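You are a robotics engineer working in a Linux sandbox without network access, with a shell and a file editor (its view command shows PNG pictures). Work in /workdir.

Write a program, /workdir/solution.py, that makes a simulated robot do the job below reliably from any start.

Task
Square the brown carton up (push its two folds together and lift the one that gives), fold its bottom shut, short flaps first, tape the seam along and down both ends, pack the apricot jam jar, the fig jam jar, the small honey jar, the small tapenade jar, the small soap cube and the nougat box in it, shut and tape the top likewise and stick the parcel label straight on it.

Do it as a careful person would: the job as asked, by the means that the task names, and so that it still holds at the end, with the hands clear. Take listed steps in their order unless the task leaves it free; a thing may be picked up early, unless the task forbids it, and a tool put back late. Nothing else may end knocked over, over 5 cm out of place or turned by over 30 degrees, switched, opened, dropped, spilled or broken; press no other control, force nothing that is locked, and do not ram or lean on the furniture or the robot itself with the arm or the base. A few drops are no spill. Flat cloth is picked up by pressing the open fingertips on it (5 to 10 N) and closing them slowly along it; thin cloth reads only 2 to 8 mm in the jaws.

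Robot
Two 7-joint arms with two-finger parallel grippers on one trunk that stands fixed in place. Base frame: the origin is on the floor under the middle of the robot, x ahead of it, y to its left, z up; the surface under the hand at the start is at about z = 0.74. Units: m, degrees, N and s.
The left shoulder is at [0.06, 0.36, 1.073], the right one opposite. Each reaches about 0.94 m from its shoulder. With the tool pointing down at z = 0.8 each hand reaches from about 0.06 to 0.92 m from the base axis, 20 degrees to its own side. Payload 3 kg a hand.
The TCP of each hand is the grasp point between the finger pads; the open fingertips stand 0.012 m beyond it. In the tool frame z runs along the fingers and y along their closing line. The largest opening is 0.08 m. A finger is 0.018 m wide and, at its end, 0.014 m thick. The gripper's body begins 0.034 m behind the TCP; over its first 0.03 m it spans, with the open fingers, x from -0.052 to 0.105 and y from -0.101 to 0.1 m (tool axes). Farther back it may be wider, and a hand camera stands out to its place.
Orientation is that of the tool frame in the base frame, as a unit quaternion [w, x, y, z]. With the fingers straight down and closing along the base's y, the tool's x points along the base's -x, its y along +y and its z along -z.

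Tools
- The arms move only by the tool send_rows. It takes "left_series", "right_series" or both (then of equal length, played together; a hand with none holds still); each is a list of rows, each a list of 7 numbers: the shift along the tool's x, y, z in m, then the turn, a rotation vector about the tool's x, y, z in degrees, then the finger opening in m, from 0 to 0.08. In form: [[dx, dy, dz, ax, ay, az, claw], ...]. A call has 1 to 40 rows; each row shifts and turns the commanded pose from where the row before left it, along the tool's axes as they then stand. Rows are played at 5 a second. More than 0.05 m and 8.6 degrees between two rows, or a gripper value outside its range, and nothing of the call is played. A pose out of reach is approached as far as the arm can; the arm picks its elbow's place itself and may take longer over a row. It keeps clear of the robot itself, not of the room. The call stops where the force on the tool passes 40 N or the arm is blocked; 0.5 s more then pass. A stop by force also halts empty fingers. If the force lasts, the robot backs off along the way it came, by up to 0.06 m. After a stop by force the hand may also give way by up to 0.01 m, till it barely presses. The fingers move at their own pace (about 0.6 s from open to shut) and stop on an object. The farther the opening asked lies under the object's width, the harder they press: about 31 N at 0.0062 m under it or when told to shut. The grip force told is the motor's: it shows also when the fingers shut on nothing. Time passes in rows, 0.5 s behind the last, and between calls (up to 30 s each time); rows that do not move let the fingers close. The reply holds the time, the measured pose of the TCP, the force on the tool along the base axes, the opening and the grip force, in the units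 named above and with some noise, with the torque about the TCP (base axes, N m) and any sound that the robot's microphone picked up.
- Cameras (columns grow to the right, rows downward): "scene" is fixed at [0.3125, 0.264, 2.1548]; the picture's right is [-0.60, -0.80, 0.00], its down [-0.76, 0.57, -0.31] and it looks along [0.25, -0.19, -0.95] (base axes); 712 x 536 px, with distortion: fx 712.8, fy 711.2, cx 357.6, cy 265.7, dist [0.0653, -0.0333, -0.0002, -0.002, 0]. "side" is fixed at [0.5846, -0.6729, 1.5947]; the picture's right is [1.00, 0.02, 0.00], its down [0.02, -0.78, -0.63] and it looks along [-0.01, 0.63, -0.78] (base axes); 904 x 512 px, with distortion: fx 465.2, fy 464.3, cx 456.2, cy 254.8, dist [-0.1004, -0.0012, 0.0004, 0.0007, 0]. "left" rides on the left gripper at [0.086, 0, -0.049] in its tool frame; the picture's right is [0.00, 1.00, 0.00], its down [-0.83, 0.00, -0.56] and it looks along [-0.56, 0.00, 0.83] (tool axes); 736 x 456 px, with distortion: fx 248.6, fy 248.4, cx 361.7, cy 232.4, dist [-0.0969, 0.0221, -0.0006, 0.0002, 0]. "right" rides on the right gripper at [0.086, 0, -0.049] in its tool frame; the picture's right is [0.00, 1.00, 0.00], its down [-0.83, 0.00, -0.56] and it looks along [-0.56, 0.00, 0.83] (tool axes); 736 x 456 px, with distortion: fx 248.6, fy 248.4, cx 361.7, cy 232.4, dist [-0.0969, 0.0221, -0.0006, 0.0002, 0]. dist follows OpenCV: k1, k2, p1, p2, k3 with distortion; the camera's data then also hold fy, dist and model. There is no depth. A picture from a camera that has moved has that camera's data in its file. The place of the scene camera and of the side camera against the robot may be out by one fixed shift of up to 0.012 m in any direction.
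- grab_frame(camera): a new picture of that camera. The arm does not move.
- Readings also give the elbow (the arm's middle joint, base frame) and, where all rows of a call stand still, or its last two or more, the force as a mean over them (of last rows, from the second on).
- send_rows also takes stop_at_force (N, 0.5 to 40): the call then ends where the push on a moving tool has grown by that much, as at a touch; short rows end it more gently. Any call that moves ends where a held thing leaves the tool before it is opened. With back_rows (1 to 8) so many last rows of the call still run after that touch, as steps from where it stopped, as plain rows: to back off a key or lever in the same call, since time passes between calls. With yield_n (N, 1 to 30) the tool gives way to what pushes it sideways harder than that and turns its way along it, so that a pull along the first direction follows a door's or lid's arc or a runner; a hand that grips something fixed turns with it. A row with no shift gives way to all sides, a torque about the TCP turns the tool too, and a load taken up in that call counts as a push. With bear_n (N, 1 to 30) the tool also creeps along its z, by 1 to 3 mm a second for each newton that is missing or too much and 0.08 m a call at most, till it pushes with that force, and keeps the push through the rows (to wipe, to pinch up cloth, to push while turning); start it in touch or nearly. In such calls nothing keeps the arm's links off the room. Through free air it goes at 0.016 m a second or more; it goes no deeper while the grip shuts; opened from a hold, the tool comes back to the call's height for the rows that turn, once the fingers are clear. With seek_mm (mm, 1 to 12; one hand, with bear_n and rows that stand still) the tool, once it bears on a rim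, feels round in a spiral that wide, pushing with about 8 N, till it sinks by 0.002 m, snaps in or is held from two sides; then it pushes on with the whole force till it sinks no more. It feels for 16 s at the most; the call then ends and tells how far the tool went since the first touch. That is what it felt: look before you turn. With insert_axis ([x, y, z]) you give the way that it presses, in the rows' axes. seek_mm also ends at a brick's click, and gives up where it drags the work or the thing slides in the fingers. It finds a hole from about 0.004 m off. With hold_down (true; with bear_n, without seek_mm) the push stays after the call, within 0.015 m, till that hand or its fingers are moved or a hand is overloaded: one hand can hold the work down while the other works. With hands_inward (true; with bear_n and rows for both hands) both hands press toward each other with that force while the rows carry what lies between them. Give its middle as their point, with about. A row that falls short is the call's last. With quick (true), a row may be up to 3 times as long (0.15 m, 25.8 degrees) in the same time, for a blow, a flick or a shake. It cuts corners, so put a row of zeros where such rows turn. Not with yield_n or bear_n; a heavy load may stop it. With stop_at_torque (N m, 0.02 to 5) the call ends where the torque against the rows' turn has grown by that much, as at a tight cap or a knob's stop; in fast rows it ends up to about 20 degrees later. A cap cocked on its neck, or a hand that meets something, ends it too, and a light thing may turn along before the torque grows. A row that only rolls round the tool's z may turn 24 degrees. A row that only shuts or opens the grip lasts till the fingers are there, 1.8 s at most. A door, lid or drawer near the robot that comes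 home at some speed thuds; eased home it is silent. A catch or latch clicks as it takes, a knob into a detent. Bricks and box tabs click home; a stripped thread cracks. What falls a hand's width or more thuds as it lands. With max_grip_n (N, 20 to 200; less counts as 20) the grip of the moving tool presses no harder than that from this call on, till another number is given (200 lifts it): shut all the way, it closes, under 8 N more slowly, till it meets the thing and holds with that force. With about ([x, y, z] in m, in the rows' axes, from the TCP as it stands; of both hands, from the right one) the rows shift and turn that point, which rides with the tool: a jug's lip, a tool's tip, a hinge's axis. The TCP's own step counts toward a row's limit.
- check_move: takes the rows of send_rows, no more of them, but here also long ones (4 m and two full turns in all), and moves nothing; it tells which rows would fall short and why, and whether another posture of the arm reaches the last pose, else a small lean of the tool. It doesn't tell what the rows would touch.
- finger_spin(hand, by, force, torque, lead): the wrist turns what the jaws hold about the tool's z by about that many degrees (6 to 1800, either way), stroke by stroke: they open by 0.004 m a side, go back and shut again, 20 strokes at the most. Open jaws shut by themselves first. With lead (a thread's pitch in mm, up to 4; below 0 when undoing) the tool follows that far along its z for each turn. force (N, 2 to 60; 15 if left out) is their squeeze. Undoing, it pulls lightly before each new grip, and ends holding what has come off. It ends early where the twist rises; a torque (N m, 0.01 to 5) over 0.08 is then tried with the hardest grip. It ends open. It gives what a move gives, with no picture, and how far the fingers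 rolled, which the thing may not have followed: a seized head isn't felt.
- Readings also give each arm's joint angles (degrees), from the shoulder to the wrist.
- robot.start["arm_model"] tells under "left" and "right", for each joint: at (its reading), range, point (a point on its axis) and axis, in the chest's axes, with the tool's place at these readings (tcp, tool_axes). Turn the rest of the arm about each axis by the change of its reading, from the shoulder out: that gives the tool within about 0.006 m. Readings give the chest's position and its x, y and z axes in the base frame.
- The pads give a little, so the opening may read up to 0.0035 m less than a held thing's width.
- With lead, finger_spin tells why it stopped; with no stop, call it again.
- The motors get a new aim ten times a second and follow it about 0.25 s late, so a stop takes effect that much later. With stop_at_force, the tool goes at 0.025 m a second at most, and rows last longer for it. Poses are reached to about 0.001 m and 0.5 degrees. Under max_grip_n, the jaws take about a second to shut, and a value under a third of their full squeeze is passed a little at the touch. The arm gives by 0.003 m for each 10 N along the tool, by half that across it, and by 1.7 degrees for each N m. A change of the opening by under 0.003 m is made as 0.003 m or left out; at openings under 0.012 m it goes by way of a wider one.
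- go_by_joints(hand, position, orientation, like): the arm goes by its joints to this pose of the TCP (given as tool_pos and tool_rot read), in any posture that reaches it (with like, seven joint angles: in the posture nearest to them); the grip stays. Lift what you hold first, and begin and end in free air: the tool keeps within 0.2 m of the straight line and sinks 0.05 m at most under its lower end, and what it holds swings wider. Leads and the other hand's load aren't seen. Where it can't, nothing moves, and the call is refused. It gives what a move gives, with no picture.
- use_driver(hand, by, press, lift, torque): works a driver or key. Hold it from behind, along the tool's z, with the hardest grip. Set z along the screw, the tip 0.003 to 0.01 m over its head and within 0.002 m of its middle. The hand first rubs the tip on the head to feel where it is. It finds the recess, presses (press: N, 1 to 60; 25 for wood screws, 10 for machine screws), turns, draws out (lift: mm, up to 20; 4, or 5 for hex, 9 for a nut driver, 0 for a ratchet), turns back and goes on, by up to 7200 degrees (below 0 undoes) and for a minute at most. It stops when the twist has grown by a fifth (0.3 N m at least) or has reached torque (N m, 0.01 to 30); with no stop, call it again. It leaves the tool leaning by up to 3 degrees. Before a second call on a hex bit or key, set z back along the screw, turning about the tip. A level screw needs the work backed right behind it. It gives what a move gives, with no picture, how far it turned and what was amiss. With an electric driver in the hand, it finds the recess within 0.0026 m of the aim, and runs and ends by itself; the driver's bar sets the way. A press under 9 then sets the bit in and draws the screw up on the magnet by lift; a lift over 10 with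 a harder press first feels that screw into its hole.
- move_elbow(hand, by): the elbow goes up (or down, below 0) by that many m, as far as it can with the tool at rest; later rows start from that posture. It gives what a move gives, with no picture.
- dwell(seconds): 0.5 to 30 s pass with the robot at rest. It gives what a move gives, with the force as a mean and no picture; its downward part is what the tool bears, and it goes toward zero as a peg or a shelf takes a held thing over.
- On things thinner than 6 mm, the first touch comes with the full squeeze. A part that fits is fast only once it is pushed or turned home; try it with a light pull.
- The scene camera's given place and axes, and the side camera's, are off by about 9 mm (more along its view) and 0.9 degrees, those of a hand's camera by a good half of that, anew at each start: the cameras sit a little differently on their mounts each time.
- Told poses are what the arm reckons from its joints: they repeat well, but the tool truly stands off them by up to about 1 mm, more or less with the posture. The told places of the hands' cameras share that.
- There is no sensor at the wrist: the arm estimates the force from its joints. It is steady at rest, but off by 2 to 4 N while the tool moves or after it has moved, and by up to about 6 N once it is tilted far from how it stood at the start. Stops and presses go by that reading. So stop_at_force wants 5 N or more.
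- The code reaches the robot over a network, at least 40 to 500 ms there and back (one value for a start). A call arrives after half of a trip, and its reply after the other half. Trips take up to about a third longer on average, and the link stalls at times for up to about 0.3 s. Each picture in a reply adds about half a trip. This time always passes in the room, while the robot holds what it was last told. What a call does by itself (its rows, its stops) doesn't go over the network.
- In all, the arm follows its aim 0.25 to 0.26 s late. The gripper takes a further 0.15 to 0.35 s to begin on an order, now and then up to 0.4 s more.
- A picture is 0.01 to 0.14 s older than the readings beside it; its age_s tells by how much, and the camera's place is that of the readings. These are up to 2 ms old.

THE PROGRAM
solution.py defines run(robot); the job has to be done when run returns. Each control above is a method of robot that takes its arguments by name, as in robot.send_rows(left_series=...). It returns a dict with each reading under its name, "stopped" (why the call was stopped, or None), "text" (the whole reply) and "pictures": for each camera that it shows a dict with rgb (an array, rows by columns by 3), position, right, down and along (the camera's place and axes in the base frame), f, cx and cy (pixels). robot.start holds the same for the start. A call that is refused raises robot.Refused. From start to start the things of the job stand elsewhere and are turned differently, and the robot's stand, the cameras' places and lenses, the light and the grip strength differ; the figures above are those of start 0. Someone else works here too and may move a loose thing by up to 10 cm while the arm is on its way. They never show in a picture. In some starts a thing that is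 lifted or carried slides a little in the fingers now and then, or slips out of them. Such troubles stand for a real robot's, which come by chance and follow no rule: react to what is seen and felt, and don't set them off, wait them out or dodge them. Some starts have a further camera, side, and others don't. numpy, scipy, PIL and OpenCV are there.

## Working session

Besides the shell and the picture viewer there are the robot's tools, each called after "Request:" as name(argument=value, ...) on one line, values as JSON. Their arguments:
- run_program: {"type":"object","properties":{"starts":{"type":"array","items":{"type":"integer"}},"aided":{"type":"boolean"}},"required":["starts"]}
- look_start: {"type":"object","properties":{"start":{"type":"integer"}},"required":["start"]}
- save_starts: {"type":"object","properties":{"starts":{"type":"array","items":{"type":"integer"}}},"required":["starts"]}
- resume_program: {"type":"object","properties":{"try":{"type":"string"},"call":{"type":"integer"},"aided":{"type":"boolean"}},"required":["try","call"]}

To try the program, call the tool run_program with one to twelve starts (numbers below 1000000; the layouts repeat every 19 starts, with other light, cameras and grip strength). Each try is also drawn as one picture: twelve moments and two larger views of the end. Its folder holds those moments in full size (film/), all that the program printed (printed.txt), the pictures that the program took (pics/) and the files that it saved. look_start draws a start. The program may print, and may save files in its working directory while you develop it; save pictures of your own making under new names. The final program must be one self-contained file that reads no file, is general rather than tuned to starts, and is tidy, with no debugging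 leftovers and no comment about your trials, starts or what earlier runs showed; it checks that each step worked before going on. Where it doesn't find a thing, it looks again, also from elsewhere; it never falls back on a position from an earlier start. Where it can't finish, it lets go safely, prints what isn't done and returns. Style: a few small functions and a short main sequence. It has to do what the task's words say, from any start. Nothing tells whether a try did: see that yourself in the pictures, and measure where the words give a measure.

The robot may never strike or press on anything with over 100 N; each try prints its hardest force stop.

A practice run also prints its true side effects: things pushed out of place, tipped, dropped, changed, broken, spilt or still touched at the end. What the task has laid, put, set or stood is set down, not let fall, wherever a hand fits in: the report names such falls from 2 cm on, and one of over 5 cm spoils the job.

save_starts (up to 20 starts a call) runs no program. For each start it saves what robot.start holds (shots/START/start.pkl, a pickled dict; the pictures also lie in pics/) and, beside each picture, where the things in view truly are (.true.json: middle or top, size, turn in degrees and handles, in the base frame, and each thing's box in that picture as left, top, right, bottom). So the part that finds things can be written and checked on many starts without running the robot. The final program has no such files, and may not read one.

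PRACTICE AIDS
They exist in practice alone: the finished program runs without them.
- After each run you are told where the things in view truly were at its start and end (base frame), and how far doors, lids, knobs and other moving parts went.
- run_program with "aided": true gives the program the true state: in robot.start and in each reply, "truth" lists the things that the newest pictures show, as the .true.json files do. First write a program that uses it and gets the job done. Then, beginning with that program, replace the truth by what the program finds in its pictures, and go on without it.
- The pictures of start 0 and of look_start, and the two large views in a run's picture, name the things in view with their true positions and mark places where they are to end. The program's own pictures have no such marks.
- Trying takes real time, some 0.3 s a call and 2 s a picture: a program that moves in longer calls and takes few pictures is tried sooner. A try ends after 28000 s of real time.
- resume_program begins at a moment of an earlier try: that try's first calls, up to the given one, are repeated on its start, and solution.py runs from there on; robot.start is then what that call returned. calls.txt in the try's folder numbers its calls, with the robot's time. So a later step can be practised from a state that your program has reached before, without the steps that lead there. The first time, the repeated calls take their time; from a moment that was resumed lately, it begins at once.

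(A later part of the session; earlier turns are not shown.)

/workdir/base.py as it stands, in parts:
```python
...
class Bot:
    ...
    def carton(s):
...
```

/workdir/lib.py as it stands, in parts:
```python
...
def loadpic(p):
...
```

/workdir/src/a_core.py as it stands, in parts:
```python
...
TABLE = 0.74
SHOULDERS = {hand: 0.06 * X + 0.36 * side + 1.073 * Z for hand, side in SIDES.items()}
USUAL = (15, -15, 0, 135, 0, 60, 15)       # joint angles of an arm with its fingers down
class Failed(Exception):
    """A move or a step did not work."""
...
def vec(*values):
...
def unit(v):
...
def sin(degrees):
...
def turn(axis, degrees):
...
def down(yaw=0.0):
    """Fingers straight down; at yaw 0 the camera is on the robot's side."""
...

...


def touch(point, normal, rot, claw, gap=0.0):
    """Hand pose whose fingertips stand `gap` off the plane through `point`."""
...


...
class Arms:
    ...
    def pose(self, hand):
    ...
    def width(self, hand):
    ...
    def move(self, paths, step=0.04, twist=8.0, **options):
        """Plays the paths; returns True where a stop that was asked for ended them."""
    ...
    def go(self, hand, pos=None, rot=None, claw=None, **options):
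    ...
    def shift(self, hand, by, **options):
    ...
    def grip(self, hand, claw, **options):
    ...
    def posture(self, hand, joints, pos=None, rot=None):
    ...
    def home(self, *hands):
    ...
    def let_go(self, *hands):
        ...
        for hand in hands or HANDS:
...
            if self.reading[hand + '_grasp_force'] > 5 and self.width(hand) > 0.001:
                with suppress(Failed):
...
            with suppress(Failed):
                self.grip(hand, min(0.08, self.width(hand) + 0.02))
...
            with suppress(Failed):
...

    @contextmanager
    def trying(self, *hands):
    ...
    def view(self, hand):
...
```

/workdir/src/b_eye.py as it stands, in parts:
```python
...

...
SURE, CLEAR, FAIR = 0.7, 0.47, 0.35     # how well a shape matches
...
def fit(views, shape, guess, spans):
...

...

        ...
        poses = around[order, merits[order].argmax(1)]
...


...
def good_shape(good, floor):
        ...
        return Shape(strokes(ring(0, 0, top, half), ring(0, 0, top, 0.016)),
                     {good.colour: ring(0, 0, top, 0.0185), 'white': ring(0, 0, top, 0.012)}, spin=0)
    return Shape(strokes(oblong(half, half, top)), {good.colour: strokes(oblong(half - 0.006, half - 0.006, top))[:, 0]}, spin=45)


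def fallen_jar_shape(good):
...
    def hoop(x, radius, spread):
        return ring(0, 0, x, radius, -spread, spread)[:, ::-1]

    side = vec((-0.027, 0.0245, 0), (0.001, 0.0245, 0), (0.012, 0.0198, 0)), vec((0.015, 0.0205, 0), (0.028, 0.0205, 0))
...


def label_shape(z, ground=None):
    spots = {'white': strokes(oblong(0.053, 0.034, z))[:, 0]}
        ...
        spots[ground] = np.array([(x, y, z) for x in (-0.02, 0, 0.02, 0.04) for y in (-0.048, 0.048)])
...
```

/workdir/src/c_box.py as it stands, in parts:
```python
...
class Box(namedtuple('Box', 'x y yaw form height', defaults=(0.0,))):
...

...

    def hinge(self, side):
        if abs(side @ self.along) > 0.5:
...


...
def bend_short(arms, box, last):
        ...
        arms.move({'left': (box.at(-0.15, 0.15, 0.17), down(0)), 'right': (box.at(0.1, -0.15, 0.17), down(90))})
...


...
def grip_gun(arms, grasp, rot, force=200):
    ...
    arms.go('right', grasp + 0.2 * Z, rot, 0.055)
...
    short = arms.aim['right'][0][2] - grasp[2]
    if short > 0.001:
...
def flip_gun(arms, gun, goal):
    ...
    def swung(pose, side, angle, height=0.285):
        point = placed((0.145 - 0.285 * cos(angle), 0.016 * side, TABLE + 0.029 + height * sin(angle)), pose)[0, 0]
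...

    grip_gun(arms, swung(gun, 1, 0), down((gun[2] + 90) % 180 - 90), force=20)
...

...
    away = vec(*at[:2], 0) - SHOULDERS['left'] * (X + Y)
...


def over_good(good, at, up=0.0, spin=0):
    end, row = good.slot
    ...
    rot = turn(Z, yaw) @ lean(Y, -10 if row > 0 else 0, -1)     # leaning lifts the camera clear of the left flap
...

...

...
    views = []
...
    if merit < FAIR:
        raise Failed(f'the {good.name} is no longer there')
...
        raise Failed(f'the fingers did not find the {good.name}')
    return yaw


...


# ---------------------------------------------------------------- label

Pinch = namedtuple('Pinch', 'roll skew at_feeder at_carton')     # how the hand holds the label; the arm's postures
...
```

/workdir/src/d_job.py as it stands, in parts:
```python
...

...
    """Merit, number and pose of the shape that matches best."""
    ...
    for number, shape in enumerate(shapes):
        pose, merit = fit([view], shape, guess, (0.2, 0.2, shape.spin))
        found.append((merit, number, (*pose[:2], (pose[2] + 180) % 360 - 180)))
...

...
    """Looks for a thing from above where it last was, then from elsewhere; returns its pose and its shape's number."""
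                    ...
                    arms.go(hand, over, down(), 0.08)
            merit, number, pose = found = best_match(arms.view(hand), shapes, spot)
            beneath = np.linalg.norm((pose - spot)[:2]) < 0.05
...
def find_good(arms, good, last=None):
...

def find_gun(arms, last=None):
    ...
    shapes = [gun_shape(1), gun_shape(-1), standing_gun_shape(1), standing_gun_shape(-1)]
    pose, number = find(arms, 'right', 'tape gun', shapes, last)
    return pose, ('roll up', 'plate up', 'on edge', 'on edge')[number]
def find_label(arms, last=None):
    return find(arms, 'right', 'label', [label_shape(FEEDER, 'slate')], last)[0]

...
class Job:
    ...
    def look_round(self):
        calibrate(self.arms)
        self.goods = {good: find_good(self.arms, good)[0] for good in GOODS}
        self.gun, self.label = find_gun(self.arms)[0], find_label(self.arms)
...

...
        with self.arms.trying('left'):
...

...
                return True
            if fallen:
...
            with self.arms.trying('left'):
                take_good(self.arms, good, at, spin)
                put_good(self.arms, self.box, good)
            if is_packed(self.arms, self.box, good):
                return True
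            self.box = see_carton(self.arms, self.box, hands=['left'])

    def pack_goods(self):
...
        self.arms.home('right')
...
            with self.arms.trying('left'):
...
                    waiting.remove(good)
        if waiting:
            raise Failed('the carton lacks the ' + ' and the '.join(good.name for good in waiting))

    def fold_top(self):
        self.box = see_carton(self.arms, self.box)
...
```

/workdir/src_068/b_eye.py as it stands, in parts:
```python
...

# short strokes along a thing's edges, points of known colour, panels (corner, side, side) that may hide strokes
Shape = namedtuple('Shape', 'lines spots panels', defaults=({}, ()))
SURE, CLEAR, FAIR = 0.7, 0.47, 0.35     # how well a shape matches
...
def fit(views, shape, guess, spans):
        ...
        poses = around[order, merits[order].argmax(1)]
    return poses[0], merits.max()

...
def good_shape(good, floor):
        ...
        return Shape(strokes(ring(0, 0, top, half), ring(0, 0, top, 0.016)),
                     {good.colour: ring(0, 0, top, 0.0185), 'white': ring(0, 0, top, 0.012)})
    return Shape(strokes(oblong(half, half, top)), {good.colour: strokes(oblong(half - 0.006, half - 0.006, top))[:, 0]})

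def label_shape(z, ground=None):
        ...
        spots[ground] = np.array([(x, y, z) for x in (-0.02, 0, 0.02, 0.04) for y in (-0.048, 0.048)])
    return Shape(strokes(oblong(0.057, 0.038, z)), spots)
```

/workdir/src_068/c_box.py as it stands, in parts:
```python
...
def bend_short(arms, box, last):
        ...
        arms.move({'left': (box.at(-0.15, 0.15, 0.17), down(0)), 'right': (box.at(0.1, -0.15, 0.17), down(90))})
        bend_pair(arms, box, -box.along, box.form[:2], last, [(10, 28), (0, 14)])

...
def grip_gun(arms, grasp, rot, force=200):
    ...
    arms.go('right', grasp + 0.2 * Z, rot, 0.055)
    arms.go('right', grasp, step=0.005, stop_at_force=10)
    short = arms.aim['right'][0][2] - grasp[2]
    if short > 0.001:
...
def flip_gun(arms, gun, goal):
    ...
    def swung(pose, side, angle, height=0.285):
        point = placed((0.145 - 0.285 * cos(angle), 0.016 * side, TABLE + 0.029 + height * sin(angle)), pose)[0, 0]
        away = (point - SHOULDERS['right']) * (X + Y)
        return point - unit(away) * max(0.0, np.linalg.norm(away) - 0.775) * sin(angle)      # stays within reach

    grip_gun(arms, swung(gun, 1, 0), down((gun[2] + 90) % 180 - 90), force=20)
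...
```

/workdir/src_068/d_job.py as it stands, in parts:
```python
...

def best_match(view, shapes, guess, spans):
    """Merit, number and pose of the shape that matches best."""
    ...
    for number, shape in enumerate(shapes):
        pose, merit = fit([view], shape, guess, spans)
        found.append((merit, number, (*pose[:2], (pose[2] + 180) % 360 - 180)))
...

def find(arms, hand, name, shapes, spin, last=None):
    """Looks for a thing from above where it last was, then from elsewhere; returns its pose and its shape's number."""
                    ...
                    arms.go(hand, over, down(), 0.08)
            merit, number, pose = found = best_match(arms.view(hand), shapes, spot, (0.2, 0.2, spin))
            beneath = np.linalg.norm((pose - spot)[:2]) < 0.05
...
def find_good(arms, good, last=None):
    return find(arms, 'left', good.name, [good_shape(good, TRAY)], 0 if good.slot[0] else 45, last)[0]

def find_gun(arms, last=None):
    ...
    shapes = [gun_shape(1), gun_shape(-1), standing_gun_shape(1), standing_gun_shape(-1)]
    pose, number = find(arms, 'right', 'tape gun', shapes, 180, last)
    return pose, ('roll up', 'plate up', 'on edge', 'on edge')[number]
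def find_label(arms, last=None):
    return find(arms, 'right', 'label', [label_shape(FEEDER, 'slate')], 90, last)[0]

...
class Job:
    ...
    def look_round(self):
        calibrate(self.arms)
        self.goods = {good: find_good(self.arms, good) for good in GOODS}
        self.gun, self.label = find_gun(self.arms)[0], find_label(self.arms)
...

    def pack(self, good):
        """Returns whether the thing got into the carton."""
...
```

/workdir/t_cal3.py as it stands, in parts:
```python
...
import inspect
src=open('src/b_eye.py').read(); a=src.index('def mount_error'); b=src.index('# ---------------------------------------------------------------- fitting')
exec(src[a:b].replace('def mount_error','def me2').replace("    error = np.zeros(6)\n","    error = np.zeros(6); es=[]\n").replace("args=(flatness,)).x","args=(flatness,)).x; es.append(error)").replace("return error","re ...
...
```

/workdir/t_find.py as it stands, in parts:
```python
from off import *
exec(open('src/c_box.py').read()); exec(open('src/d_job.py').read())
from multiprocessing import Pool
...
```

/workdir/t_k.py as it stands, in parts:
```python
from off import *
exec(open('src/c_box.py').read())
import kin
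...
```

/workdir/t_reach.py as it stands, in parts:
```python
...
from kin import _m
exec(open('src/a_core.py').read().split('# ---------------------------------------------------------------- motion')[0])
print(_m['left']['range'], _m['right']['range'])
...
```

```bash
cd /workdir && python - <<'E'
import re
def sub(p, pairs):
    s=open(p).read()
    for a,b in pairs:
        assert s.count(a)==1,(p,a,s.count(a))
        s=s.replace(a,b)
    open(p,'w').write(s)

sub('src/a_core.py',[
('''def touch(point''','''def overshoot(hand, point, reach):
    """By how much the point lies farther than `reach` from the hand's shoulder, seen from above."""
    away = (point - SHOULDERS[hand]) * (X + Y)
    return unit(away) * max(0.0, np.linalg.norm(away) - reach)


def touch(point'''),
('''            self.aim[hand] = self.pose(hand)
            if f'{hand} hand out of reach' in self.reading['text']:
                with suppress(Failed):
                    self.shift(hand, 0.04 * unit((SHOULDERS[hand] - self.aim[hand][0]) * (X + Y)))
            if self.reading[hand + '_grasp_force'] > 5 and self.width(hand) > 0.001:
                with suppress(Failed):
                    self.go(hand, vec(*self.aim[hand][0][:2], TABLE + 0.02), stop_at_force=8)
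            with suppress(Failed):
                self.grip(hand, min(0.08, self.width(hand) + 0.02))
                self.shift(hand, 0.09 * Z - 0.04 * self.aim[hand][1][:, 2], step=0.02)
''','''            pos, rot = self.aim[hand] = self.pose(hand)
            if self.reading[hand + '_grasp_force'] > 5 and self.width(hand) > 0.001:
                with suppress(Failed):
                    self.go(hand, vec(*pos[:2], TABLE + 0.02) - overshoot(hand, pos, 0.77), stop_at_force=8)
            with suppress(Failed):
                self.grip(hand, min(0.08, self.width(hand) + 0.02))
                self.shift(hand, 0.09 * Z - 0.04 * rot[:, 2], step=0.02)
            with suppress(Failed):
                self.shift(hand, -overshoot(hand, self.aim[hand][0], 0.74))
''')])

s=open('src/b_eye.py').read()
a=s.index('def fallen_jar_shape'); b=s.index('def label_shape')
s=s[:a]+'''def fallen_jar_shape(good):
    """A jar lying on its side, with its ribbed lid toward +x."""
    def hoop(x, radius, spread):
        return ring(0, 0, x, radius, -spread, spread)[:, ::-1]

    side = vec((-0.027, 0.0245, 0), (0.001, 0.0245, 0), (0.012, 0.0198, 0)), vec((0.015, 0.0205, 0), (0.028, 0.0205, 0))
    hoops = [hoop(-0.029, 0.023, 75)[::2], *(hoop(x, 0.0205, 75)[::2] for x in (0.0135, 0.015, 0.029))]
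    ribs = np.stack([hoop(x, 0.0205, 45) for x in (0.02, 0.026)], 1)
    lines = strokes(*side, *(line * (1, -1, 1) for line in side), *hoops, *ribs)
    spots, rot, lift = np.vstack([hoop(-0.023, 0.0245, 45), hoop(0.022, 0.0205, 45)]), turn(Y, 5), (TRAY + 0.023) * Z
    return Shape(lines @ rot.T + lift, {good.colour: spots @ rot.T + lift}, gain=1.2)


'''+s[b:]
open('src/b_eye.py','w').write(s)
sub('src/b_eye.py',[
('''# short strokes along a thing's edges, points of known colour, panels (corner, side, side) that may hide strokes
Shape = namedtuple('Shape', 'lines spots panels', defaults=({}, ()))''',
'''# Short strokes along a thing's edges, points of known colour, panels (corner, side, side) that may hide strokes,
# how far it has to be turned either way in a search, and what makes up for a round outline's poorer match
Shape = namedtuple('Shape', 'lines spots panels spin gain', defaults=({}, (), 180, 1))'''),
('return poses[0], merits.max()','return poses[0], shape.gain * merits.max()'),
("'white': ring(0, 0, top, 0.012)})","'white': ring(0, 0, top, 0.012)}, spin=0)"),
("top))[:, 0]})","top))[:, 0]}, spin=45)"),
("return Shape(strokes(oblong(0.057, 0.038, z)), spots)","return Shape(strokes(oblong(0.057, 0.038, z)), spots, spin=90)"),
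])

sub('src/c_box.py',[
('''        bend_pair(arms, box, -box.along, box.form[:2], last, [(10, 28), (0, 14)])''',
'''        back = 285 * np.linalg.norm(overshoot('right', box.at(0.182), 0.785))       # leaning back, a hand reaches farther
        bend_pair(arms, box, -box.along, box.form[:2], last, [(10, 28), (-back, 14 - back / 2)])'''),
('''    arms.go('right', grasp, step=0.005, stop_at_force=10)
    short''','''    if not arms.go('right', grasp + 0.02 * Z, step=0.005, stop_at_force=10):
        arms.go('right', grasp, step=0.0015, stop_at_force=10)
    short'''),
('''        away = (point - SHOULDERS['right']) * (X + Y)
        return point - unit(away) * max(0.0, np.linalg.norm(away) - 0.775) * sin(angle)      # stays within reach
''','''        return point - overshoot('right', point, 0.775) * sin(angle)
'''),
('''def over_good(good''','''def reaching(at):
    """The turn that leans the left hand back where it would not get there with its fingers straight down."""
    away = vec(*at[:2], 0) - SHOULDERS['left'] * (X + Y)
    return turn(np.cross(away, Z), np.clip(285 * (np.linalg.norm(away) - 0.785), 0, 25))


def over_good(good'''),
('''    away = vec(*at[:2], 0) - SHOULDERS['left'] * (X + Y)
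    rot = turn(np.cross(away, Z), np.clip(285 * (np.linalg.norm(away) - 0.785), 0, 25)) @ rot      # and reaches farther
    return vec(*at[:2], TRAY + good.height - good.grip + 0.012 + up), rot, 0.066''',
'''    return vec(*at[:2], TRAY + good.height - good.grip + 0.012 + up), reaching(at) @ rot, 0.066'''),
('''# ---------------------------------------------------------------- label
''','''def take_fallen_jar(arms, good, at):
    """Looks from two sides which end is the lid, and takes that with the camera beyond it; returns the hand's yaw."""
    views = []
    for yaw in (-40, 40):
        arms.go('left', vec(*at[:2], 0.91), reaching(at) @ down(yaw), 0.08)
        views.append(arms.view('left'))
    at, merit = fit(views, fallen_jar_shape(good), at, (0.021, 0.021, 180))
    note('fallen', f0(at, K3), merit, truly(good.name))  #D
    if merit < FAIR:
        raise Failed(f'the {good.name} is no longer there')
    lid = placed((0.02, 0, TRAY + 0.026), at)[0, 0]
    bearing = np.degrees(np.arctan2(*(lid - SHOULDERS['left'])[1::-1]))
    yaw = bearing + np.clip((at[2] - bearing - 45) % 360 - 135, -112, 202)      # as far as the wrist turns
    rot = reaching(lid) @ down(yaw) @ turn(Y, -10)
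    arms.move({'left': [(vec(*lid[:2], 0.91), reaching(lid) @ down(yaw), 0.062), (lid + 0.06 * Z, rot)]})
    arms.go('left', lid, step=0.003, stop_at_force=8)
    if arms.aim['left'][0][2] > lid[2] + 0.012 or abs(arms.grip('left', 0.02) - good.width) > 0.012:
        raise Failed(f'the fingers did not find the {good.name}')
    return yaw


def stand_jar(arms, yaw, spot):
    """Leans the hand over till the jar is nearly upright, and sets it down at the spot."""
    lid, rot = vec(*spot[:2], TRAY + 0.049), down(120) @ turn(Y, 68)
    arms.move({'left': [(vec(*arms.aim['left'][0][:2], 0.9),), (lid + 0.12 * Z, down((yaw + 120) / 2)),
                        (None, down(120)), (lid + 0.08 * Z, rot), (lid + 0.02 * Z,)]}, 0.025)
    arms.go('left', lid, step=0.002, stop_at_force=6)
    arms.grip('left', 0.07)
    arms.move({'left': [(lid + 0.01 * Z - 0.05 * rot[:, 2],), (lid + 0.15 * Z - 0.05 * rot[:, 2],)]}, 0.02)


# ---------------------------------------------------------------- label
'''),
])

sub('src/d_job.py',[
('def best_match(view, shapes, guess, spans):','def best_match(view, shapes, guess):'),
('fit([view], shape, guess, spans)','fit([view], shape, guess, (0.2, 0.2, shape.spin))'),
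('def find(arms, hand, name, shapes, spin, last=None):','def find(arms, hand, name, shapes, last=None):'),
('best_match(arms.view(hand), shapes, spot, (0.2, 0.2, spin))','best_match(arms.view(hand), shapes, spot)'),
('''    return find(arms, 'left', good.name, [good_shape(good, TRAY)], 0 if good.slot[0] else 45, last)[0]''',
'''    """The thing's pose, and whether it has fallen over."""
    return find(arms, 'left', good.name, [good_shape(good, TRAY)] + [fallen_jar_shape(good)] * abs(good.slot[0]), last)'''),
("shapes, 180, last)","shapes, last)"),
("[label_shape(FEEDER, 'slate')], 90, last)","[label_shape(FEEDER, 'slate')], last)"),
("{good: find_good(self.arms, good) for good in GOODS}","{good: find_good(self.arms, good)[0] for good in GOODS}"),
])
s=open('src/d_job.py').read()
a=s.index('    def pack(self, good)'); b=s.index('    def fold_top')
s=s[:a]+'''    def right_jar(self, good, spot):
        with self.arms.trying('left'):
            stand_jar(self.arms, take_fallen_jar(self.arms, good, self.goods[good]), spot)
            self.goods[good] = spot
        self.arms.posture('left', USUAL, vec(min(spot[0], 0.7), spot[1], 1.0), down())

    def pack(self, good, free_spot):
        """Returns whether the thing got into the carton. A fallen jar is only stood up, if there is a spot for that."""
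        for spin in (0, 90, 45 * abs(good.slot[0])):
            self.goods[good], fallen = at, _ = find_good(self.arms, good, self.goods[good])
            if self.box.holds(at):
                return True
            if fallen:
                return free_spot is not None and self.right_jar(good, free_spot)
            with self.arms.trying('left'):
                take_good(self.arms, good, at, spin)
                put_good(self.arms, self.box, good)
            if is_packed(self.arms, self.box, good):
                return True
            self.box = see_carton(self.arms, self.box, hands=['left'])

    def pack_goods(self):
        """A thing that can't be got at, or has fallen over, waits till the others are out of its way."""
        waiting, tray = list(GOODS), np.mean(list(self.goods.values()), 0) * (X + Y)
        self.arms.home('right')
        for free_spot, good in product([None] + [tray] * (TRIES + 1), GOODS):
            with self.arms.trying('left'):
                if good in waiting and self.pack(good, free_spot):
                    waiting.remove(good)
        if waiting:
            raise Failed('the carton lacks the ' + ' and the '.join(good.name for good in waiting))

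'''+s[b:]
open('src/d_job.py','w').write(s)
sub('src/c_box.py',[('''    def hinge(self, side):''','''    def holds(self, pose):
        offset = vec(*pose[:2], 0) - self.at()
        return abs(offset @ self.along) < HALF_LONG and abs(offset @ self.across) < HALF_WIDE

    def hinge(self, side):''')])
E
cat > t_x.py <<'E'
from off import *
# check of the hand's poses for the fallen jar
r=down(0)@turn(Y,-10); print('grasp: up',-r[:,2],'camera',r[:,0])
r=down(120)@turn(Y,68); print('stand: up',-r[:,2],'camera',r[:,0])
for phi in (0,45,90,180,-90): 
    yaw=(phi-45)%360-135; print(phi,yaw,down(yaw)[:,0].round(2))
# cross matches
for s in (107,109,114,116,117):
    L=looks(f'runs/068_start{s}'); out=[]
    P=[d for d in L if d['tag']=='is_packed']; F=[d for d in L if d['tag']=='find' and d['cam']=='left' and d['call']>P[0]['call']]
    for d,gs in ((P[0],[2]),(P[1],[3]),(F[1],[0,1]),(F[3],[0,1,2,3])):
        v=View(loadpic(d['file']),vec(*d['err'])); g0=vec(v.place[0]+0.116,v.place[1],0)
        for g in gs: out.append(GOODS[g].colour[:3]+' %.2f/%.2f'%tuple(fit([v],sh,g0,(0.2,0.2,sh.spin))[1] for sh in (good_shape(GOODS[g],TRAY),fallen_jar_shape(GOODS[g]))))
        out.append('|')
    print(s,*out)
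E
python t_x.py
```

```text
grasp: up [-0.1736 -0.      0.9848] camera [-0.9848  0.     -0.1736]
stand: up [-0.4636  0.803   0.3746] camera [ 0.1873 -0.3244  0.9272]
0 180 [ 1. -0.  0.]
45 -135 [0.71 0.71 0.  ]
90 -90 [-0.  1.  0.]
180 0 [-1.  0.  0.]
-90 90 [-0. -1.  0.]
107 yel 0.29/0.16 | bla 0.41/0.43 | ora 0.24/0.14 pur 0.17/0.06 | ora 0.05/0.06 pur 0.08/0.07 yel 0.10/0.11 bla 0.34/0.26 |
109 yel 0.14/0.17 | bla 0.36/0.36 | ora 0.40/0.25 pur 0.16/0.04 | ora 0.11/0.15 pur 0.07/0.06 yel 0.12/0.18 bla 0.34/0.28 |
114 yel 0.09/0.09 | bla 0.35/0.38 | ora 0.47/0.33 pur 0.22/0.06 | ora 0.14/0.18 pur 0.08/0.07 yel 0.13/0.23 bla 0.32/0.38 |
116 yel 0.14/0.19 | bla 0.44/0.41 | ora 0.39/0.25 pur 0.19/0.05 | ora 0.08/0.10 pur 0.07/0.09 yel 0.09/0.13 bla 0.34/0.36 |
117 yel 0.31/0.38 | bla 0.34/0.31 | ora 0.41/0.25 pur 0.51/0.28 | ora 0.13/0.17 pur 0.08/0.05 yel 0.14/0.17 bla 0.32/0.35 |
```

```bash
cd /workdir && cp e.py e_full.py && cat > e.py <<'E'
STATE=None
CALL0=0
def experiment(job, steps):
    arms=job.arms
    def tests():
        calibrate(arms); job.goods={g: find_good(arms,g)[0] for g in GOODS}
        tray=np.mean(list(job.goods.values()),0)*(X+Y)
        rng=np.random.default_rng(int(tray[0]*1e5)); jar=GOODS[rng.integers(4)]
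        flat=see_carton(arms, Box(0.62,0,-90,'flat')); arms.home('right')
        spots=[flat.at(a,b) for a,b in ((0.03,-0.06),(0.03,0.06),(0.12,-0.06),(0.12,0.06),(0.075,0))]
        for g,p in zip([g for g in GOODS if g!=jar],spots):
            with arms.trying('left'):
                take_good(arms,g,job.goods[g],0)
                arms.move({'left':[(vec(*arms.aim['left'][0][:2],0.9),),over_good(g,(p[0],p[1],0),0.09)[:2],over_good(g,(p[0],p[1],0),0.009)[:2]]})
                arms.grip('left',0.066); arms.shift('left',0.1*Z)
        for k in range(4):
            at,fallen=find_good(arms,jar,job.goods[jar]); job.goods[jar]=at
            if not fallen:
                with arms.trying('left'):
                    take_good(arms,jar,at,0); yaw=rng.uniform(-110,170); p=tray+vec(*rng.uniform(-0.07,0.07,2),0); p[0]=min(p[0],0.72)
                    arms.move({'left':[(vec(*arms.aim['left'][0][:2],0.9),),(p+0.9*Z,down(yaw/2-45)),(None,down(yaw)),(p+0.87*Z,down(yaw)@turn(Y,58)),(p+0.825*Z,)]})
                    arms.grip('left',0.07); arms.shift('left',0.1*Z-0.03*arms.aim['left'][1][:,2]); job.goods[jar]=p
                arms.posture('left',USUAL,vec(0.6,tray[1],1.0),down())
                at,fallen=find_good(arms,jar,job.goods[jar]); job.goods[jar]=at
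            print('CASE',k,jar.name,'fallen',fallen,truly(jar.name))
            if fallen:
                with arms.trying('left'): job.right_jar(jar,tray)
                snap('righted','left'); print('AFTER',truly(jar.name),'spot',f0(tray,1e3))
    return [('tests',tests)]
E
./B
```

```text
UNDEFINED hand in top
UNDEFINED side in top
UNDEFINED form in top
UNDEFINED angle in top
```

Request:
run_program(starts=[108,109,112,115,116,118], aided=true)

```text
start 108: the program ran to its end; ended at 461 s after 229 calls; force stops 0; side effects: none; picture: runs/069_start108/film.png
truly, at the start (base frame, m): brown carton middle [0.579, 0.154, 0.741], turned -90.0 degrees; apricot jam jar middle [0.694, 0.478, 0.774], turned -47.0 degrees; brown carton inside top [0.537, 0.154, 0.813], turned -90.0 degrees; fig jam jar middle [0.75, 0.419, 0.774], turned -47.0 degrees; small honey jar middle [0.756, 0.537, 0.774], turned -47.0 degrees; small tapenade jar middle [0.812, 0.477, 0.774], turned -47.0 degrees; small soap cube middle [0.632, 0.42, 0.767], turned -47.0 degrees; nougat box middle [0.688, 0.36, 0.765], turned -47.0 degrees; parcel label middle [0.64, -0.364, 0.815], turned -76.0 degrees; brown carton back bottom flap middle [0.497, 0.013, 0.75], turned to 0.0 degrees (shut 90.0, open 0.0); brown carton right bottom flap middle [0.501, -0.017, 0.744], turned to -0.0 degrees (shut 90.0, open 0.0); brown carton back wall middle [0.58, 0.014, 0.75], turned to 178.0 degrees (shut 90.0, open 0.0); brown carton back top flap middle [0.663, 0.015, 0.75], turned to 0.0 degrees (shut 90.0, open 0.0); brown carton front bottom flap middle [0.496, 0.153, 0.741], turned to 0.0 degrees (shut 90.0, open 0.0); brown carton left bottom flap middle [0.499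, 0.183, 0.747], turned to 0.0 degrees (shut 90.0, open 0.0); green tape gun middle [0.619, -0.202, 0.769], turned -2.0 degrees
truly, at the end (base frame, m): brown carton middle [0.579, 0.154, 0.745], turned -90.0 degrees; apricot jam jar middle [0.519, 0.051, 0.78], turned -48.0 degrees; brown carton inside top [0.537, 0.151, 0.816], turned -90.0 degrees; fig jam jar middle [0.64, 0.049, 0.78], turned -47.0 degrees; small honey jar middle [0.716, 0.461, 0.774], turned 83.0 degrees; small tapenade jar middle [0.519, -0.04, 0.777], turned -46.0 degrees; small soap cube middle [0.64, -0.04, 0.77], turned -90.0 degrees; nougat box middle [0.58, 0.009, 0.77], turned -90.0 degrees; parcel label middle [0.64, -0.364, 0.815], turned -76.0 degrees; goods tray middle [0.722, 0.449, 0.748], turned -47.0 degrees; brown carton left top flap middle [0.658, 0.184, 0.752], turned to -0.0 degrees (shut 90.0, open 0.0); green tape gun middle [0.619, -0.202, 0.769], turned -2.0 degrees; label feeder middle [0.665, -0.358, 0.777], turned -76.0 degrees; brown carton left wall middle [0.579, 0.184, 0.752], turned to 2.0 degrees (shut 90.0, open 0.0); brown carton front top flap middle [0.662, 0.155, 0.745], turned to 0.1 degrees (shut 90.0, open 0.0); brown carton left bottom flap middle [0.499, 0.183, 0.752], turned to -0.0 degrees (shut 90.0, open 0.0)
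truly, parts that move: brown carton back bottom flap turns from 90 (shut) to 0 (open) degrees: 0 at the start, 0 to 0.5 on the way, 0.4 at the end; brown carton right bottom flap turns from 90 (shut) to 0 (open) degrees: -0 at the start, -0.1 to -0 on the way, 0 at the end; brown carton back wall turns from 90 (shut) to 0 (open) degrees: 178 at the start, 178 to 178 on the way, 178 at the end; brown carton back top flap turns from 90 (shut) to 0 (open) degrees: 0 at the start, 0 to 0.5 on the way, 0.4 at the end; brown carton front bottom flap turns from 90 (shut) to 0 (open) degrees: 0 at the start, 0 to 0.1 on the way, 0.1 at the end; brown carton left bottom flap turns from 90 (shut) to 0 (open) degrees: 0 at the start, 0 to 0 on the way, -0 at the end; brown carton left wall turns from 90 (shut) to 0 (open) degrees: 2 at the start, 2 to 2 on the way, 2 at the end; brown carton left top flap turns from 90 (shut) to 0 (open) degrees: 0 at the start, 0 to 0 on the way, -0 at the end

start 109: the program ran to its end; ended at 325 s after 172 calls; force stops 0; side effects: none; picture: runs/069_start109/film.png
truly, at the start (base frame, m): brown carton middle [0.608, 0.136, 0.741], turned -80.0 degrees; apricot jam jar middle [0.75, 0.424, 0.774], turned -166.0 degrees; brown carton inside top [0.567, 0.129, 0.813], turned -80.0 degrees; fig jam jar middle [0.671, 0.405, 0.774], turned -166.0 degrees; small honey jar middle [0.771, 0.342, 0.774], turned -166.0 degrees; small tapenade jar middle [0.691, 0.322, 0.774], turned -166.0 degrees; small soap cube middle [0.73, 0.507, 0.767], turned -166.0 degrees; nougat box middle [0.65, 0.487, 0.765], turned -166.0 degrees; parcel label middle [0.715, -0.356, 0.815], turned -107.0 degrees; brown carton back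 bottom flap middle [0.55, -0.016, 0.75], turned to 0.0 degrees (shut 90.0, open 0.0); brown carton right bottom flap middle [0.559, -0.045, 0.744], turned to -0.0 degrees (shut 90.0, open 0.0); brown carton back wall middle [0.632, -0.002, 0.75], turned to 178.0 degrees (shut 90.0, open 0.0); brown carton right wall middle [0.637, -0.032, 0.744], turned to 2.0 degrees (shut 90.0, open 0.0); brown carton front bottom flap middle [0.527, 0.122, 0.741], turned to 0.0 degrees (shut 90.0, open 0.0); green tape gun middle [0.648, -0.176, 0.769], turned -10.0 degrees; brown carton left bottom flap middle [0.525, 0.152, 0.747], turned to 0.0 degrees (shut 90.0, open 0.0)
truly, at the end (base frame, m): brown carton middle [0.608, 0.136, 0.745], turned -80.0 degrees; apricot jam jar middle [0.568, 0.024, 0.78], turned -166.0 degrees; brown carton inside top [0.567, 0.126, 0.816], turned -80.0 degrees; fig jam jar middle [0.686, 0.043, 0.78], turned -166.0 degrees; small honey jar middle [0.583, -0.064, 0.777], turned -165.0 degrees; small tapenade jar middle [0.698, 0.397, 0.769], turned 136.0 degrees; small soap cube middle [0.701, -0.044, 0.77], turned 179.0 degrees; nougat box middle [0.633, -0.006, 0.77], turned 180.0 degrees; parcel label middle [0.715, -0.356, 0.815], turned -107.0 degrees; goods tray middle [0.711, 0.415, 0.748], turned -166.0 degrees; brown carton left top flap middle [0.682, 0.178, 0.752], turned to -0.0 degrees (shut 90.0, open 0.0); brown carton left wall middle [0.603, 0.165, 0.752], turned to 2.0 degrees (shut 90.0, open 0.0); brown carton front top flap middle [0.69, 0.149, 0.745], turned to 0.1 degrees (shut 90.0, open 0.0); green tape gun middle [0.648, -0.176, 0.769], turned -10.0 degrees; brown carton left bottom flap middle [0.525, 0.152, 0.752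], turned to -0.0 degrees (shut 90.0, open 0.0); brown carton front bottom flap middle [0.527, 0.122, 0.745], turned to 0.1 degrees (shut 90.0, open 0.0)
truly, parts that move: brown carton back bottom flap turns from 90 (shut) to 0 (open) degrees: 0 at the start, 0 to 0.5 on the way, 0.4 at the end; brown carton right bottom flap turns from 90 (shut) to 0 (open) degrees: -0 at the start, -0.1 to -0 on the way, 0 at the end; brown carton back wall turns from 90 (shut) to 0 (open) degrees: 178 at the start, 178 to 178 on the way, 178 at the end; brown carton right wall turns from 90 (shut) to 0 (open) degrees: 2 at the start, 2 to 2 on the way, 2 at the end; brown carton front bottom flap turns from 90 (shut) to 0 (open) degrees: 0 at the start, 0 to 0.1 on the way, 0.1 at the end; brown carton left bottom flap turns from 90 (shut) to 0 (open) degrees: 0 at the start, 0 to 0 on the way, -0 at the end; brown carton left wall turns from 90 (shut) to 0 (open) degrees: 2 at the start, 2 to 2 on the way, 2 at the end; brown carton left top flap turns from 90 (shut) to 0 (open) degrees: 0 at the start, 0 to 0 on the way, -0 at the end

start 112: the program ran to its end; ended at 463 s after 238 calls; force stops 0; side effects: none; picture: runs/069_start112/film.png
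truly, at the start (base frame, m): brown carton middle [0.633, 0.06, 0.741], turned -64.0 degrees; apricot jam jar middle [0.627, 0.278, 0.774], turned 71.0 degrees; brown carton inside top [0.595, 0.042, 0.813], turned -64.0 degrees; fig jam jar middle [0.653, 0.356, 0.774], turned 71.0 degrees; small honey jar middle [0.546, 0.306, 0.774], turned 71.0 degrees; small tapenade jar middle [0.573, 0.384, 0.774], turned 71.0 degrees; small soap cube middle [0.707, 0.25, 0.767], turned 71.0 degrees; nougat box middle [0.734, 0.328, 0.765], turned 71.0 degrees; parcel label middle [0.665, -0.418, 0.815], turned -75.0 degrees; brown carton back bottom flap middle [0.62, -0.102, 0.75], turned to 0.0 degrees (shut 90.0, open 0.0); brown carton back wall middle [0.695, -0.066, 0.75], turned to 178.0 degrees (shut 90.0, open 0.0); brown carton front bottom flap middle [0.559, 0.024, 0.741], turned to 0.0 degrees (shut 90.0, open 0.0); brown carton left bottom flap middle [0.548, 0.052, 0.747], turned to 0.0 degrees (shut 90.0, open 0.0); green tape gun middle [0.665, -0.245, 0.769], turned -4.0 degrees; brown carton left wall middle [0.62, 0.087, 0.747], turned to 2.0 degrees (shut 90.0, open 0.0); brown carton back top flap middle [0.769, -0.029, 0.75], turned to 0.0 degrees (shut 90.0, open 0.0)
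truly, at the end (base frame, m): brown carton middle [0.633, 0.06, 0.745], turned -64.0 degrees; apricot jam jar middle [0.633, 0.329, 0.774], turned -35.0 degrees; brown carton inside top [0.596, 0.039, 0.816], turned -64.0 degrees; fig jam jar middle [0.624, -0.058, 0.78], turned 71.0 degrees; small honey jar middle [0.731, -0.004, 0.78], turned 66.0 degrees; small tapenade jar middle [0.665, -0.139, 0.777], turned 72.0 degrees; small soap cube middle [0.708, 0.253, 0.767], turned 70.0 degrees; nougat box middle [0.698, -0.07, 0.77], turned 89.0 degrees; parcel label middle [0.665, -0.418, 0.815], turned -75.0 degrees; goods tray middle [0.64, 0.318, 0.748], turned 71.0 degrees; brown carton left top flap middle [0.691, 0.122, 0.752], turned to -0.0 degrees (shut 90.0, open 0.0); brown carton left wall middle [0.62, 0.087, 0.752], turned to 2.0 degrees (shut 90.0, open 0.0); brown carton front top flap middle [0.708, 0.096, 0.745], turned to 0.0 degrees (shut 90.0, open 0.0); brown carton left bottom flap middle [0.548, 0.052, 0.752], turned to -0.0 degrees (shut 90.0, open 0.0); green tape gun middle [0.665, -0.245, 0.769], turned -4.0 degrees; brown carton front bottom flap middle [0.559, 0.024, 0.745], turned to 0.1 degrees (shut 90.0, open 0.0)
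truly, parts that move: brown carton back bottom flap turns from 90 (shut) to 0 (open) degrees: 0 at the start, 0 to 0.5 on the way, 0.4 at the end; brown carton back wall turns from 90 (shut) to 0 (open) degrees: 178 at the start, 178 to 178 on the way, 178 at the end; brown carton front bottom flap turns from 90 (shut) to 0 (open) degrees: 0 at the start, 0 to 0.1 on the way, 0.1 at the end; brown carton left bottom flap turns from 90 (shut) to 0 (open) degrees: 0 at the start, 0 to 0 on the way, -0 at the end; brown carton left wall turns from 90 (shut) to 0 (open) degrees: 2 at the start, 2 to 2 on the way, 2 at the end; brown carton back top flap turns from 90 (shut) to 0 (open) degrees: 0 at the start, 0 to 0.6 on the way, 0.4 at the end; brown carton right bottom flap turns from 90 (shut) to 0 (open) degrees: -0 at the start, -0 to -0 on the way, -0 at the end; brown carton left top flap turns from 90 (shut) to 0 (open) degrees: 0 at the start, 0 to 0 on the way, -0 at the end

start 115: the program ran to its end; ended at 366 s after 182 calls; force stops 0; side effects: none; picture: runs/069_start115/film.png
truly, at the start (base frame, m): brown carton middle [0.616, -0.018, 0.741], turned -71.0 degrees; apricot jam jar middle [0.778, 0.273, 0.774], turned -89.0 degrees; brown carton inside top [0.576, -0.032, 0.813], turned -71.0 degrees; fig jam jar middle [0.779, 0.191, 0.774], turned -89.0 degrees; small honey jar middle [0.863, 0.274, 0.774], turned -89.0 degrees; small tapenade jar middle [0.864, 0.192, 0.774], turned -89.0 degrees; small soap cube middle [0.693, 0.272, 0.767], turned -89.0 degrees; nougat box middle [0.694, 0.19, 0.765], turned -89.0 degrees; parcel label middle [0.74, -0.507, 0.815], turned -87.0 degrees; brown carton back wall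 middle [0.66, -0.151, 0.75], turned to 178.0 degrees (shut 90.0, open 0.0); brown carton back bottom flap middle [0.582, -0.178, 0.75], turned to 0.0 degrees (shut 90.0, open 0.0); brown carton back top flap middle [0.739, -0.124, 0.75], turned to 0.0 degrees (shut 90.0, open 0.0); green tape gun middle [0.664, -0.318, 0.769], turned 1.0 degrees; brown carton front bottom flap middle [0.537, -0.045, 0.741], turned to 0.0 degrees (shut 90.0, open 0.0); brown carton left wall middle [0.606, 0.01, 0.747], turned to 2.0 degrees (shut 90.0, open 0.0); brown carton left bottom flap middle [0.531, -0.015, 0.747], turned to 0.0 degrees (shut 90.0, open 0.0)
truly, at the end (base frame, m): brown carton middle [0.615, -0.019, 0.745], turned -71.0 degrees; apricot jam jar middle [0.59, -0.133, 0.78], turned -89.0 degrees; brown carton inside top [0.576, -0.035, 0.816], turned -71.0 degrees; fig jam jar middle [0.704, -0.094, 0.78], turned -89.0 degrees; small honey jar middle [0.605, -0.199, 0.778], turned -90.0 degrees; small tapenade jar middle [0.773, 0.242, 0.774], turned 164.0 degrees; small soap cube middle [0.74, -0.185, 0.77], turned -89.0 degrees; nougat box middle [0.761, 0.185, 0.765], turned -99.0 degrees; parcel label middle [0.74, -0.507, 0.815], turned -87.0 degrees; goods tray middle [0.778, 0.231, 0.748], turned -89.0 degrees; brown carton left top flap middle [0.681, 0.035, 0.752], turned to 0.5 degrees (shut 90.0, open 0.0); brown carton front top flap middle [0.694, 0.008, 0.745], turned to -0.1 degrees (shut 90.0, open 0.0); brown carton left wall middle [0.606, 0.01, 0.752], turned to 2.0 degrees (shut 90.0, open 0.0); brown carton back bottom flap middle [0.582, -0.178, 0.748], turned to 0.5 degrees (shut 90.0, open 0.0); brown carton left bottom flap middle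 [0.531, -0.016, 0.752], turned to 0.0 degrees (shut 90.0, open 0.0); green tape gun middle [0.664, -0.318, 0.769], turned 1.0 degrees
truly, parts that move: brown carton back wall turns from 90 (shut) to 0 (open) degrees: 178 at the start, 178 to 178 on the way, 178 at the end; brown carton back bottom flap turns from 90 (shut) to 0 (open) degrees: 0 at the start, 0 to 0.5 on the way, 0.5 at the end; brown carton back top flap turns from 90 (shut) to 0 (open) degrees: 0 at the start, 0 to 0.5 on the way, 0.4 at the end; brown carton front bottom flap turns from 90 (shut) to 0 (open) degrees: 0 at the start, 0 to 0.1 on the way, 0.1 at the end; brown carton left wall turns from 90 (shut) to 0 (open) degrees: 2 at the start, 2 to 2 on the way, 2 at the end; brown carton left bottom flap turns from 90 (shut) to 0 (open) degrees: 0 at the start, 0 to 0 on the way, 0 at the end; brown carton right bottom flap turns from 90 (shut) to 0 (open) degrees: -0 at the start, -0 to -0 on the way, -0 at the end; brown carton right top flap turns from 90 (shut) to 0 (open) degrees: -0 at the start, -0.1 to -0 on the way, 0 at the end

start 116: the program ran to its end; ended at 225 s after 139 calls; force stops 0; side effects: none; picture: runs/069_start116/film.png
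truly, at the start (base frame, m): brown carton middle [0.615, 0.085, 0.741], turned -81.0 degrees; apricot jam jar middle [0.788, 0.381, 0.774], turned -174.0 degrees; brown carton inside top [0.573, 0.078, 0.813], turned -81.0 degrees; fig jam jar middle [0.707, 0.372, 0.774], turned -174.0 degrees; small honey jar middle [0.798, 0.296, 0.774], turned -174.0 degrees; small tapenade jar middle [0.717, 0.287, 0.774], turned -174.0 degrees; small soap cube middle [0.779, 0.465, 0.767], turned -174.0 degrees; nougat box middle [0.697, 0.456, 0.765], turned -174.0 degrees; parcel label middle [0.715, -0.402, 0.815], turned -87.0 degrees; brown carton back wall middle [0.637, -0.053, 0.75], turned to 178.0 degrees (shut 90.0, open 0.0); brown carton back top flap middle [0.719, -0.039, 0.75], turned to 0.0 degrees (shut 90.0, open 0.0); brown carton right wall middle [0.642, -0.083, 0.744], turned to 2.0 degrees (shut 90.0, open 0.0); brown carton back bottom flap middle [0.556, -0.066, 0.75], turned to 0.0 degrees (shut 90.0, open 0.0); brown carton right bottom flap middle [0.564, -0.095, 0.744], turned to -0.0 degrees (shut 90.0, open 0.0); brown carton front top flap middle [0.697, 0.099, 0.741], turned to 0.0 degrees (shut 90.0, open 0.0); brown carton left wall middle [0.61, 0.115, 0.747], turned to 2.0 degrees (shut 90.0, open 0.0)
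truly, at the end (base frame, m): brown carton middle [0.615, 0.085, 0.745], turned -81.0 degrees; apricot jam jar middle [0.744, 0.319, 0.769], turned -85.0 degrees; brown carton inside top [0.574, 0.076, 0.816], turned -81.0 degrees; fig jam jar middle [0.572, -0.026, 0.78], turned -173.0 degrees; small honey jar middle [0.692, -0.006, 0.78], turned -173.0 degrees; small tapenade jar middle [0.587, -0.112, 0.777], turned -173.0 degrees; small soap cube middle [0.705, -0.094, 0.77], turned 180.0 degrees; nougat box middle [0.639, -0.059, 0.77], turned -180.0 degrees; parcel label middle [0.715, -0.402, 0.815], turned -87.0 degrees; goods tray middle [0.748, 0.376, 0.748], turned -174.0 degrees; brown carton left top flap middle [0.688, 0.128, 0.752], turned to -0.0 degrees (shut 90.0, open 0.0); brown carton left wall middle [0.61, 0.115, 0.752], turned to 2.0 degrees (shut 90.0, open 0.0); brown carton front top flap middle [0.697, 0.099, 0.745], turned to 0.0 degrees (shut 90.0, open 0.0); brown carton right bottom flap middle [0.564, -0.095, 0.741], turned to 0.0 degrees (shut 90.0, open 0.0); green tape gun middle [0.675, -0.232, 0.769], turned 6.0 degrees; brown carton left bottom flap middle [0.531, 0.102, 0.752], turned to -0.0 degrees (shut 90.0, open 0.0)
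truly, parts that move: brown carton back wall turns from 90 (shut) to 0 (open) degrees: 178 at the start, 178 to 178 on the way, 178 at the end; brown carton back top flap turns from 90 (shut) to 0 (open) degrees: 0 at the start, 0 to 0.5 on the way, 0.4 at the end; brown carton right wall turns from 90 (shut) to 0 (open) degrees: 2 at the start, 2 to 2 on the way, 2 at the end; brown carton back bottom flap turns from 90 (shut) to 0 (open) degrees: 0 at the start, 0 to 0.5 on the way, 0.4 at the end; brown carton right bottom flap turns from 90 (shut) to 0 (open) degrees: -0 at the start, -0.1 to -0 on the way, 0 at the end; brown carton front top flap turns from 90 (shut) to 0 (open) degrees: 0 at the start, 0 to 0 on the way, 0 at the end; brown carton left wall turns from 90 (shut) to 0 (open) degrees: 2 at the start, 2 to 2 on the way, 2 at the end; brown carton left bottom flap turns from 90 (shut) to 0 (open) degrees: 0 at the start, 0 to 0 on the way, -0 at the end

start 118: the program ran to its end; ended at 367 s after 169 calls; force stops 0; side effects: none; picture: runs/069_start118/film.png
truly, at the start (base frame, m): brown carton middle [0.647, 0.027, 0.741], turned -119.0 degrees; apricot jam jar middle [0.744, 0.284, 0.774], turned 93.0 degrees; brown carton inside top [0.61, 0.047, 0.813], turned -119.0 degrees; fig jam jar middle [0.74, 0.366, 0.774], turned 93.0 degrees; small honey jar middle [0.659, 0.279, 0.774], turned 93.0 degrees; small tapenade jar middle [0.655, 0.361, 0.774], turned 93.0 degrees; small soap cube middle [0.829, 0.289, 0.767], turned 93.0 degrees; nougat box middle [0.825, 0.371, 0.765], turned 93.0 degrees; parcel label middle [0.67, -0.513, 0.815], turned -89.0 degrees; brown carton back top flap middle [0.653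, -0.135, 0.75], turned to 0.0 degrees (shut 90.0, open 0.0); brown carton back wall middle [0.58, -0.096, 0.75], turned to 178.0 degrees (shut 90.0, open 0.0); brown carton right top flap middle [0.635, -0.16, 0.744], turned to -0.0 degrees (shut 90.0, open 0.0); brown carton right wall middle [0.566, -0.122, 0.744], turned to 2.0 degrees (shut 90.0, open 0.0); brown carton back bottom flap middle [0.507, -0.056, 0.75], turned to 0.0 degrees (shut 90.0, open 0.0); brown carton right bottom flap middle [0.496, -0.084, 0.744], turned to -0.0 degrees (shut 90.0, open 0.0); green tape gun middle [0.674, -0.336, 0.769], turned -4.0 degrees
truly, at the end (base frame, m): brown carton middle [0.647, 0.027, 0.745], turned -119.0 degrees; apricot jam jar middle [0.744, 0.312, 0.769], turned -98.0 degrees; brown carton inside top [0.609, 0.045, 0.816], turned -119.0 degrees; fig jam jar middle [0.545, -0.035, 0.78], turned 93.0 degrees; small honey jar middle [0.652, -0.092, 0.78], turned 94.0 degrees; small tapenade jar middle [0.504, -0.114, 0.777], turned 93.0 degrees; small soap cube middle [0.611, -0.171, 0.77], turned 92.0 degrees; nougat box middle [0.579, -0.099, 0.77], turned 90.0 degrees; parcel label middle [0.67, -0.513, 0.815], turned -89.0 degrees; goods tray middle [0.744, 0.327, 0.748], turned 93.0 degrees; brown carton left bottom flap middle [0.591, 0.091, 0.752], turned to -0.0 degrees (shut 90.0, open 0.0); brown carton left wall middle [0.661, 0.053, 0.752], turned to 2.0 degrees (shut 90.0, open 0.0); brown carton front bottom flap middle [0.574, 0.067, 0.745], turned to 0.1 degrees (shut 90.0, open 0.0); brown carton right wall middle [0.566, -0.122, 0.741], turned to 2.0 degrees (shut 90.0, open 0.0); brown carton right bottom flap middle [0.496, -0.084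, 0.741], turned to 0.0 degrees (shut 90.0, open 0.0); brown carton left top flap middle [0.731, 0.015, 0.752], turned to -0.0 degrees (shut 90.0, open 0.0)
truly, parts that move: brown carton back top flap turns from 90 (shut) to 0 (open) degrees: 0 at the start, 0 to 0.5 on the way, 0.4 at the end; brown carton back wall turns from 90 (shut) to 0 (open) degrees: 178 at the start, 178 to 178 on the way, 178 at the end; brown carton right top flap turns from 90 (shut) to 0 (open) degrees: -0 at the start, -0.1 to -0 on the way, -0 at the end; brown carton right wall turns from 90 (shut) to 0 (open) degrees: 2 at the start, 2 to 2 on the way, 2 at the end; brown carton back bottom flap turns from 90 (shut) to 0 (open) degrees: 0 at the start, 0 to 0.5 on the way, 0.4 at the end; brown carton right bottom flap turns from 90 (shut) to 0 (open) degrees: -0 at the start, -0.1 to -0 on the way, 0 at the end; brown carton left bottom flap turns from 90 (shut) to 0 (open) degrees: 0 at the start, 0 to 0 on the way, -0 at the end; brown carton front bottom flap turns from 90 (shut) to 0 (open) degrees: 0 at the start, 0 to 0.1 on the way, 0.1 at the end
```

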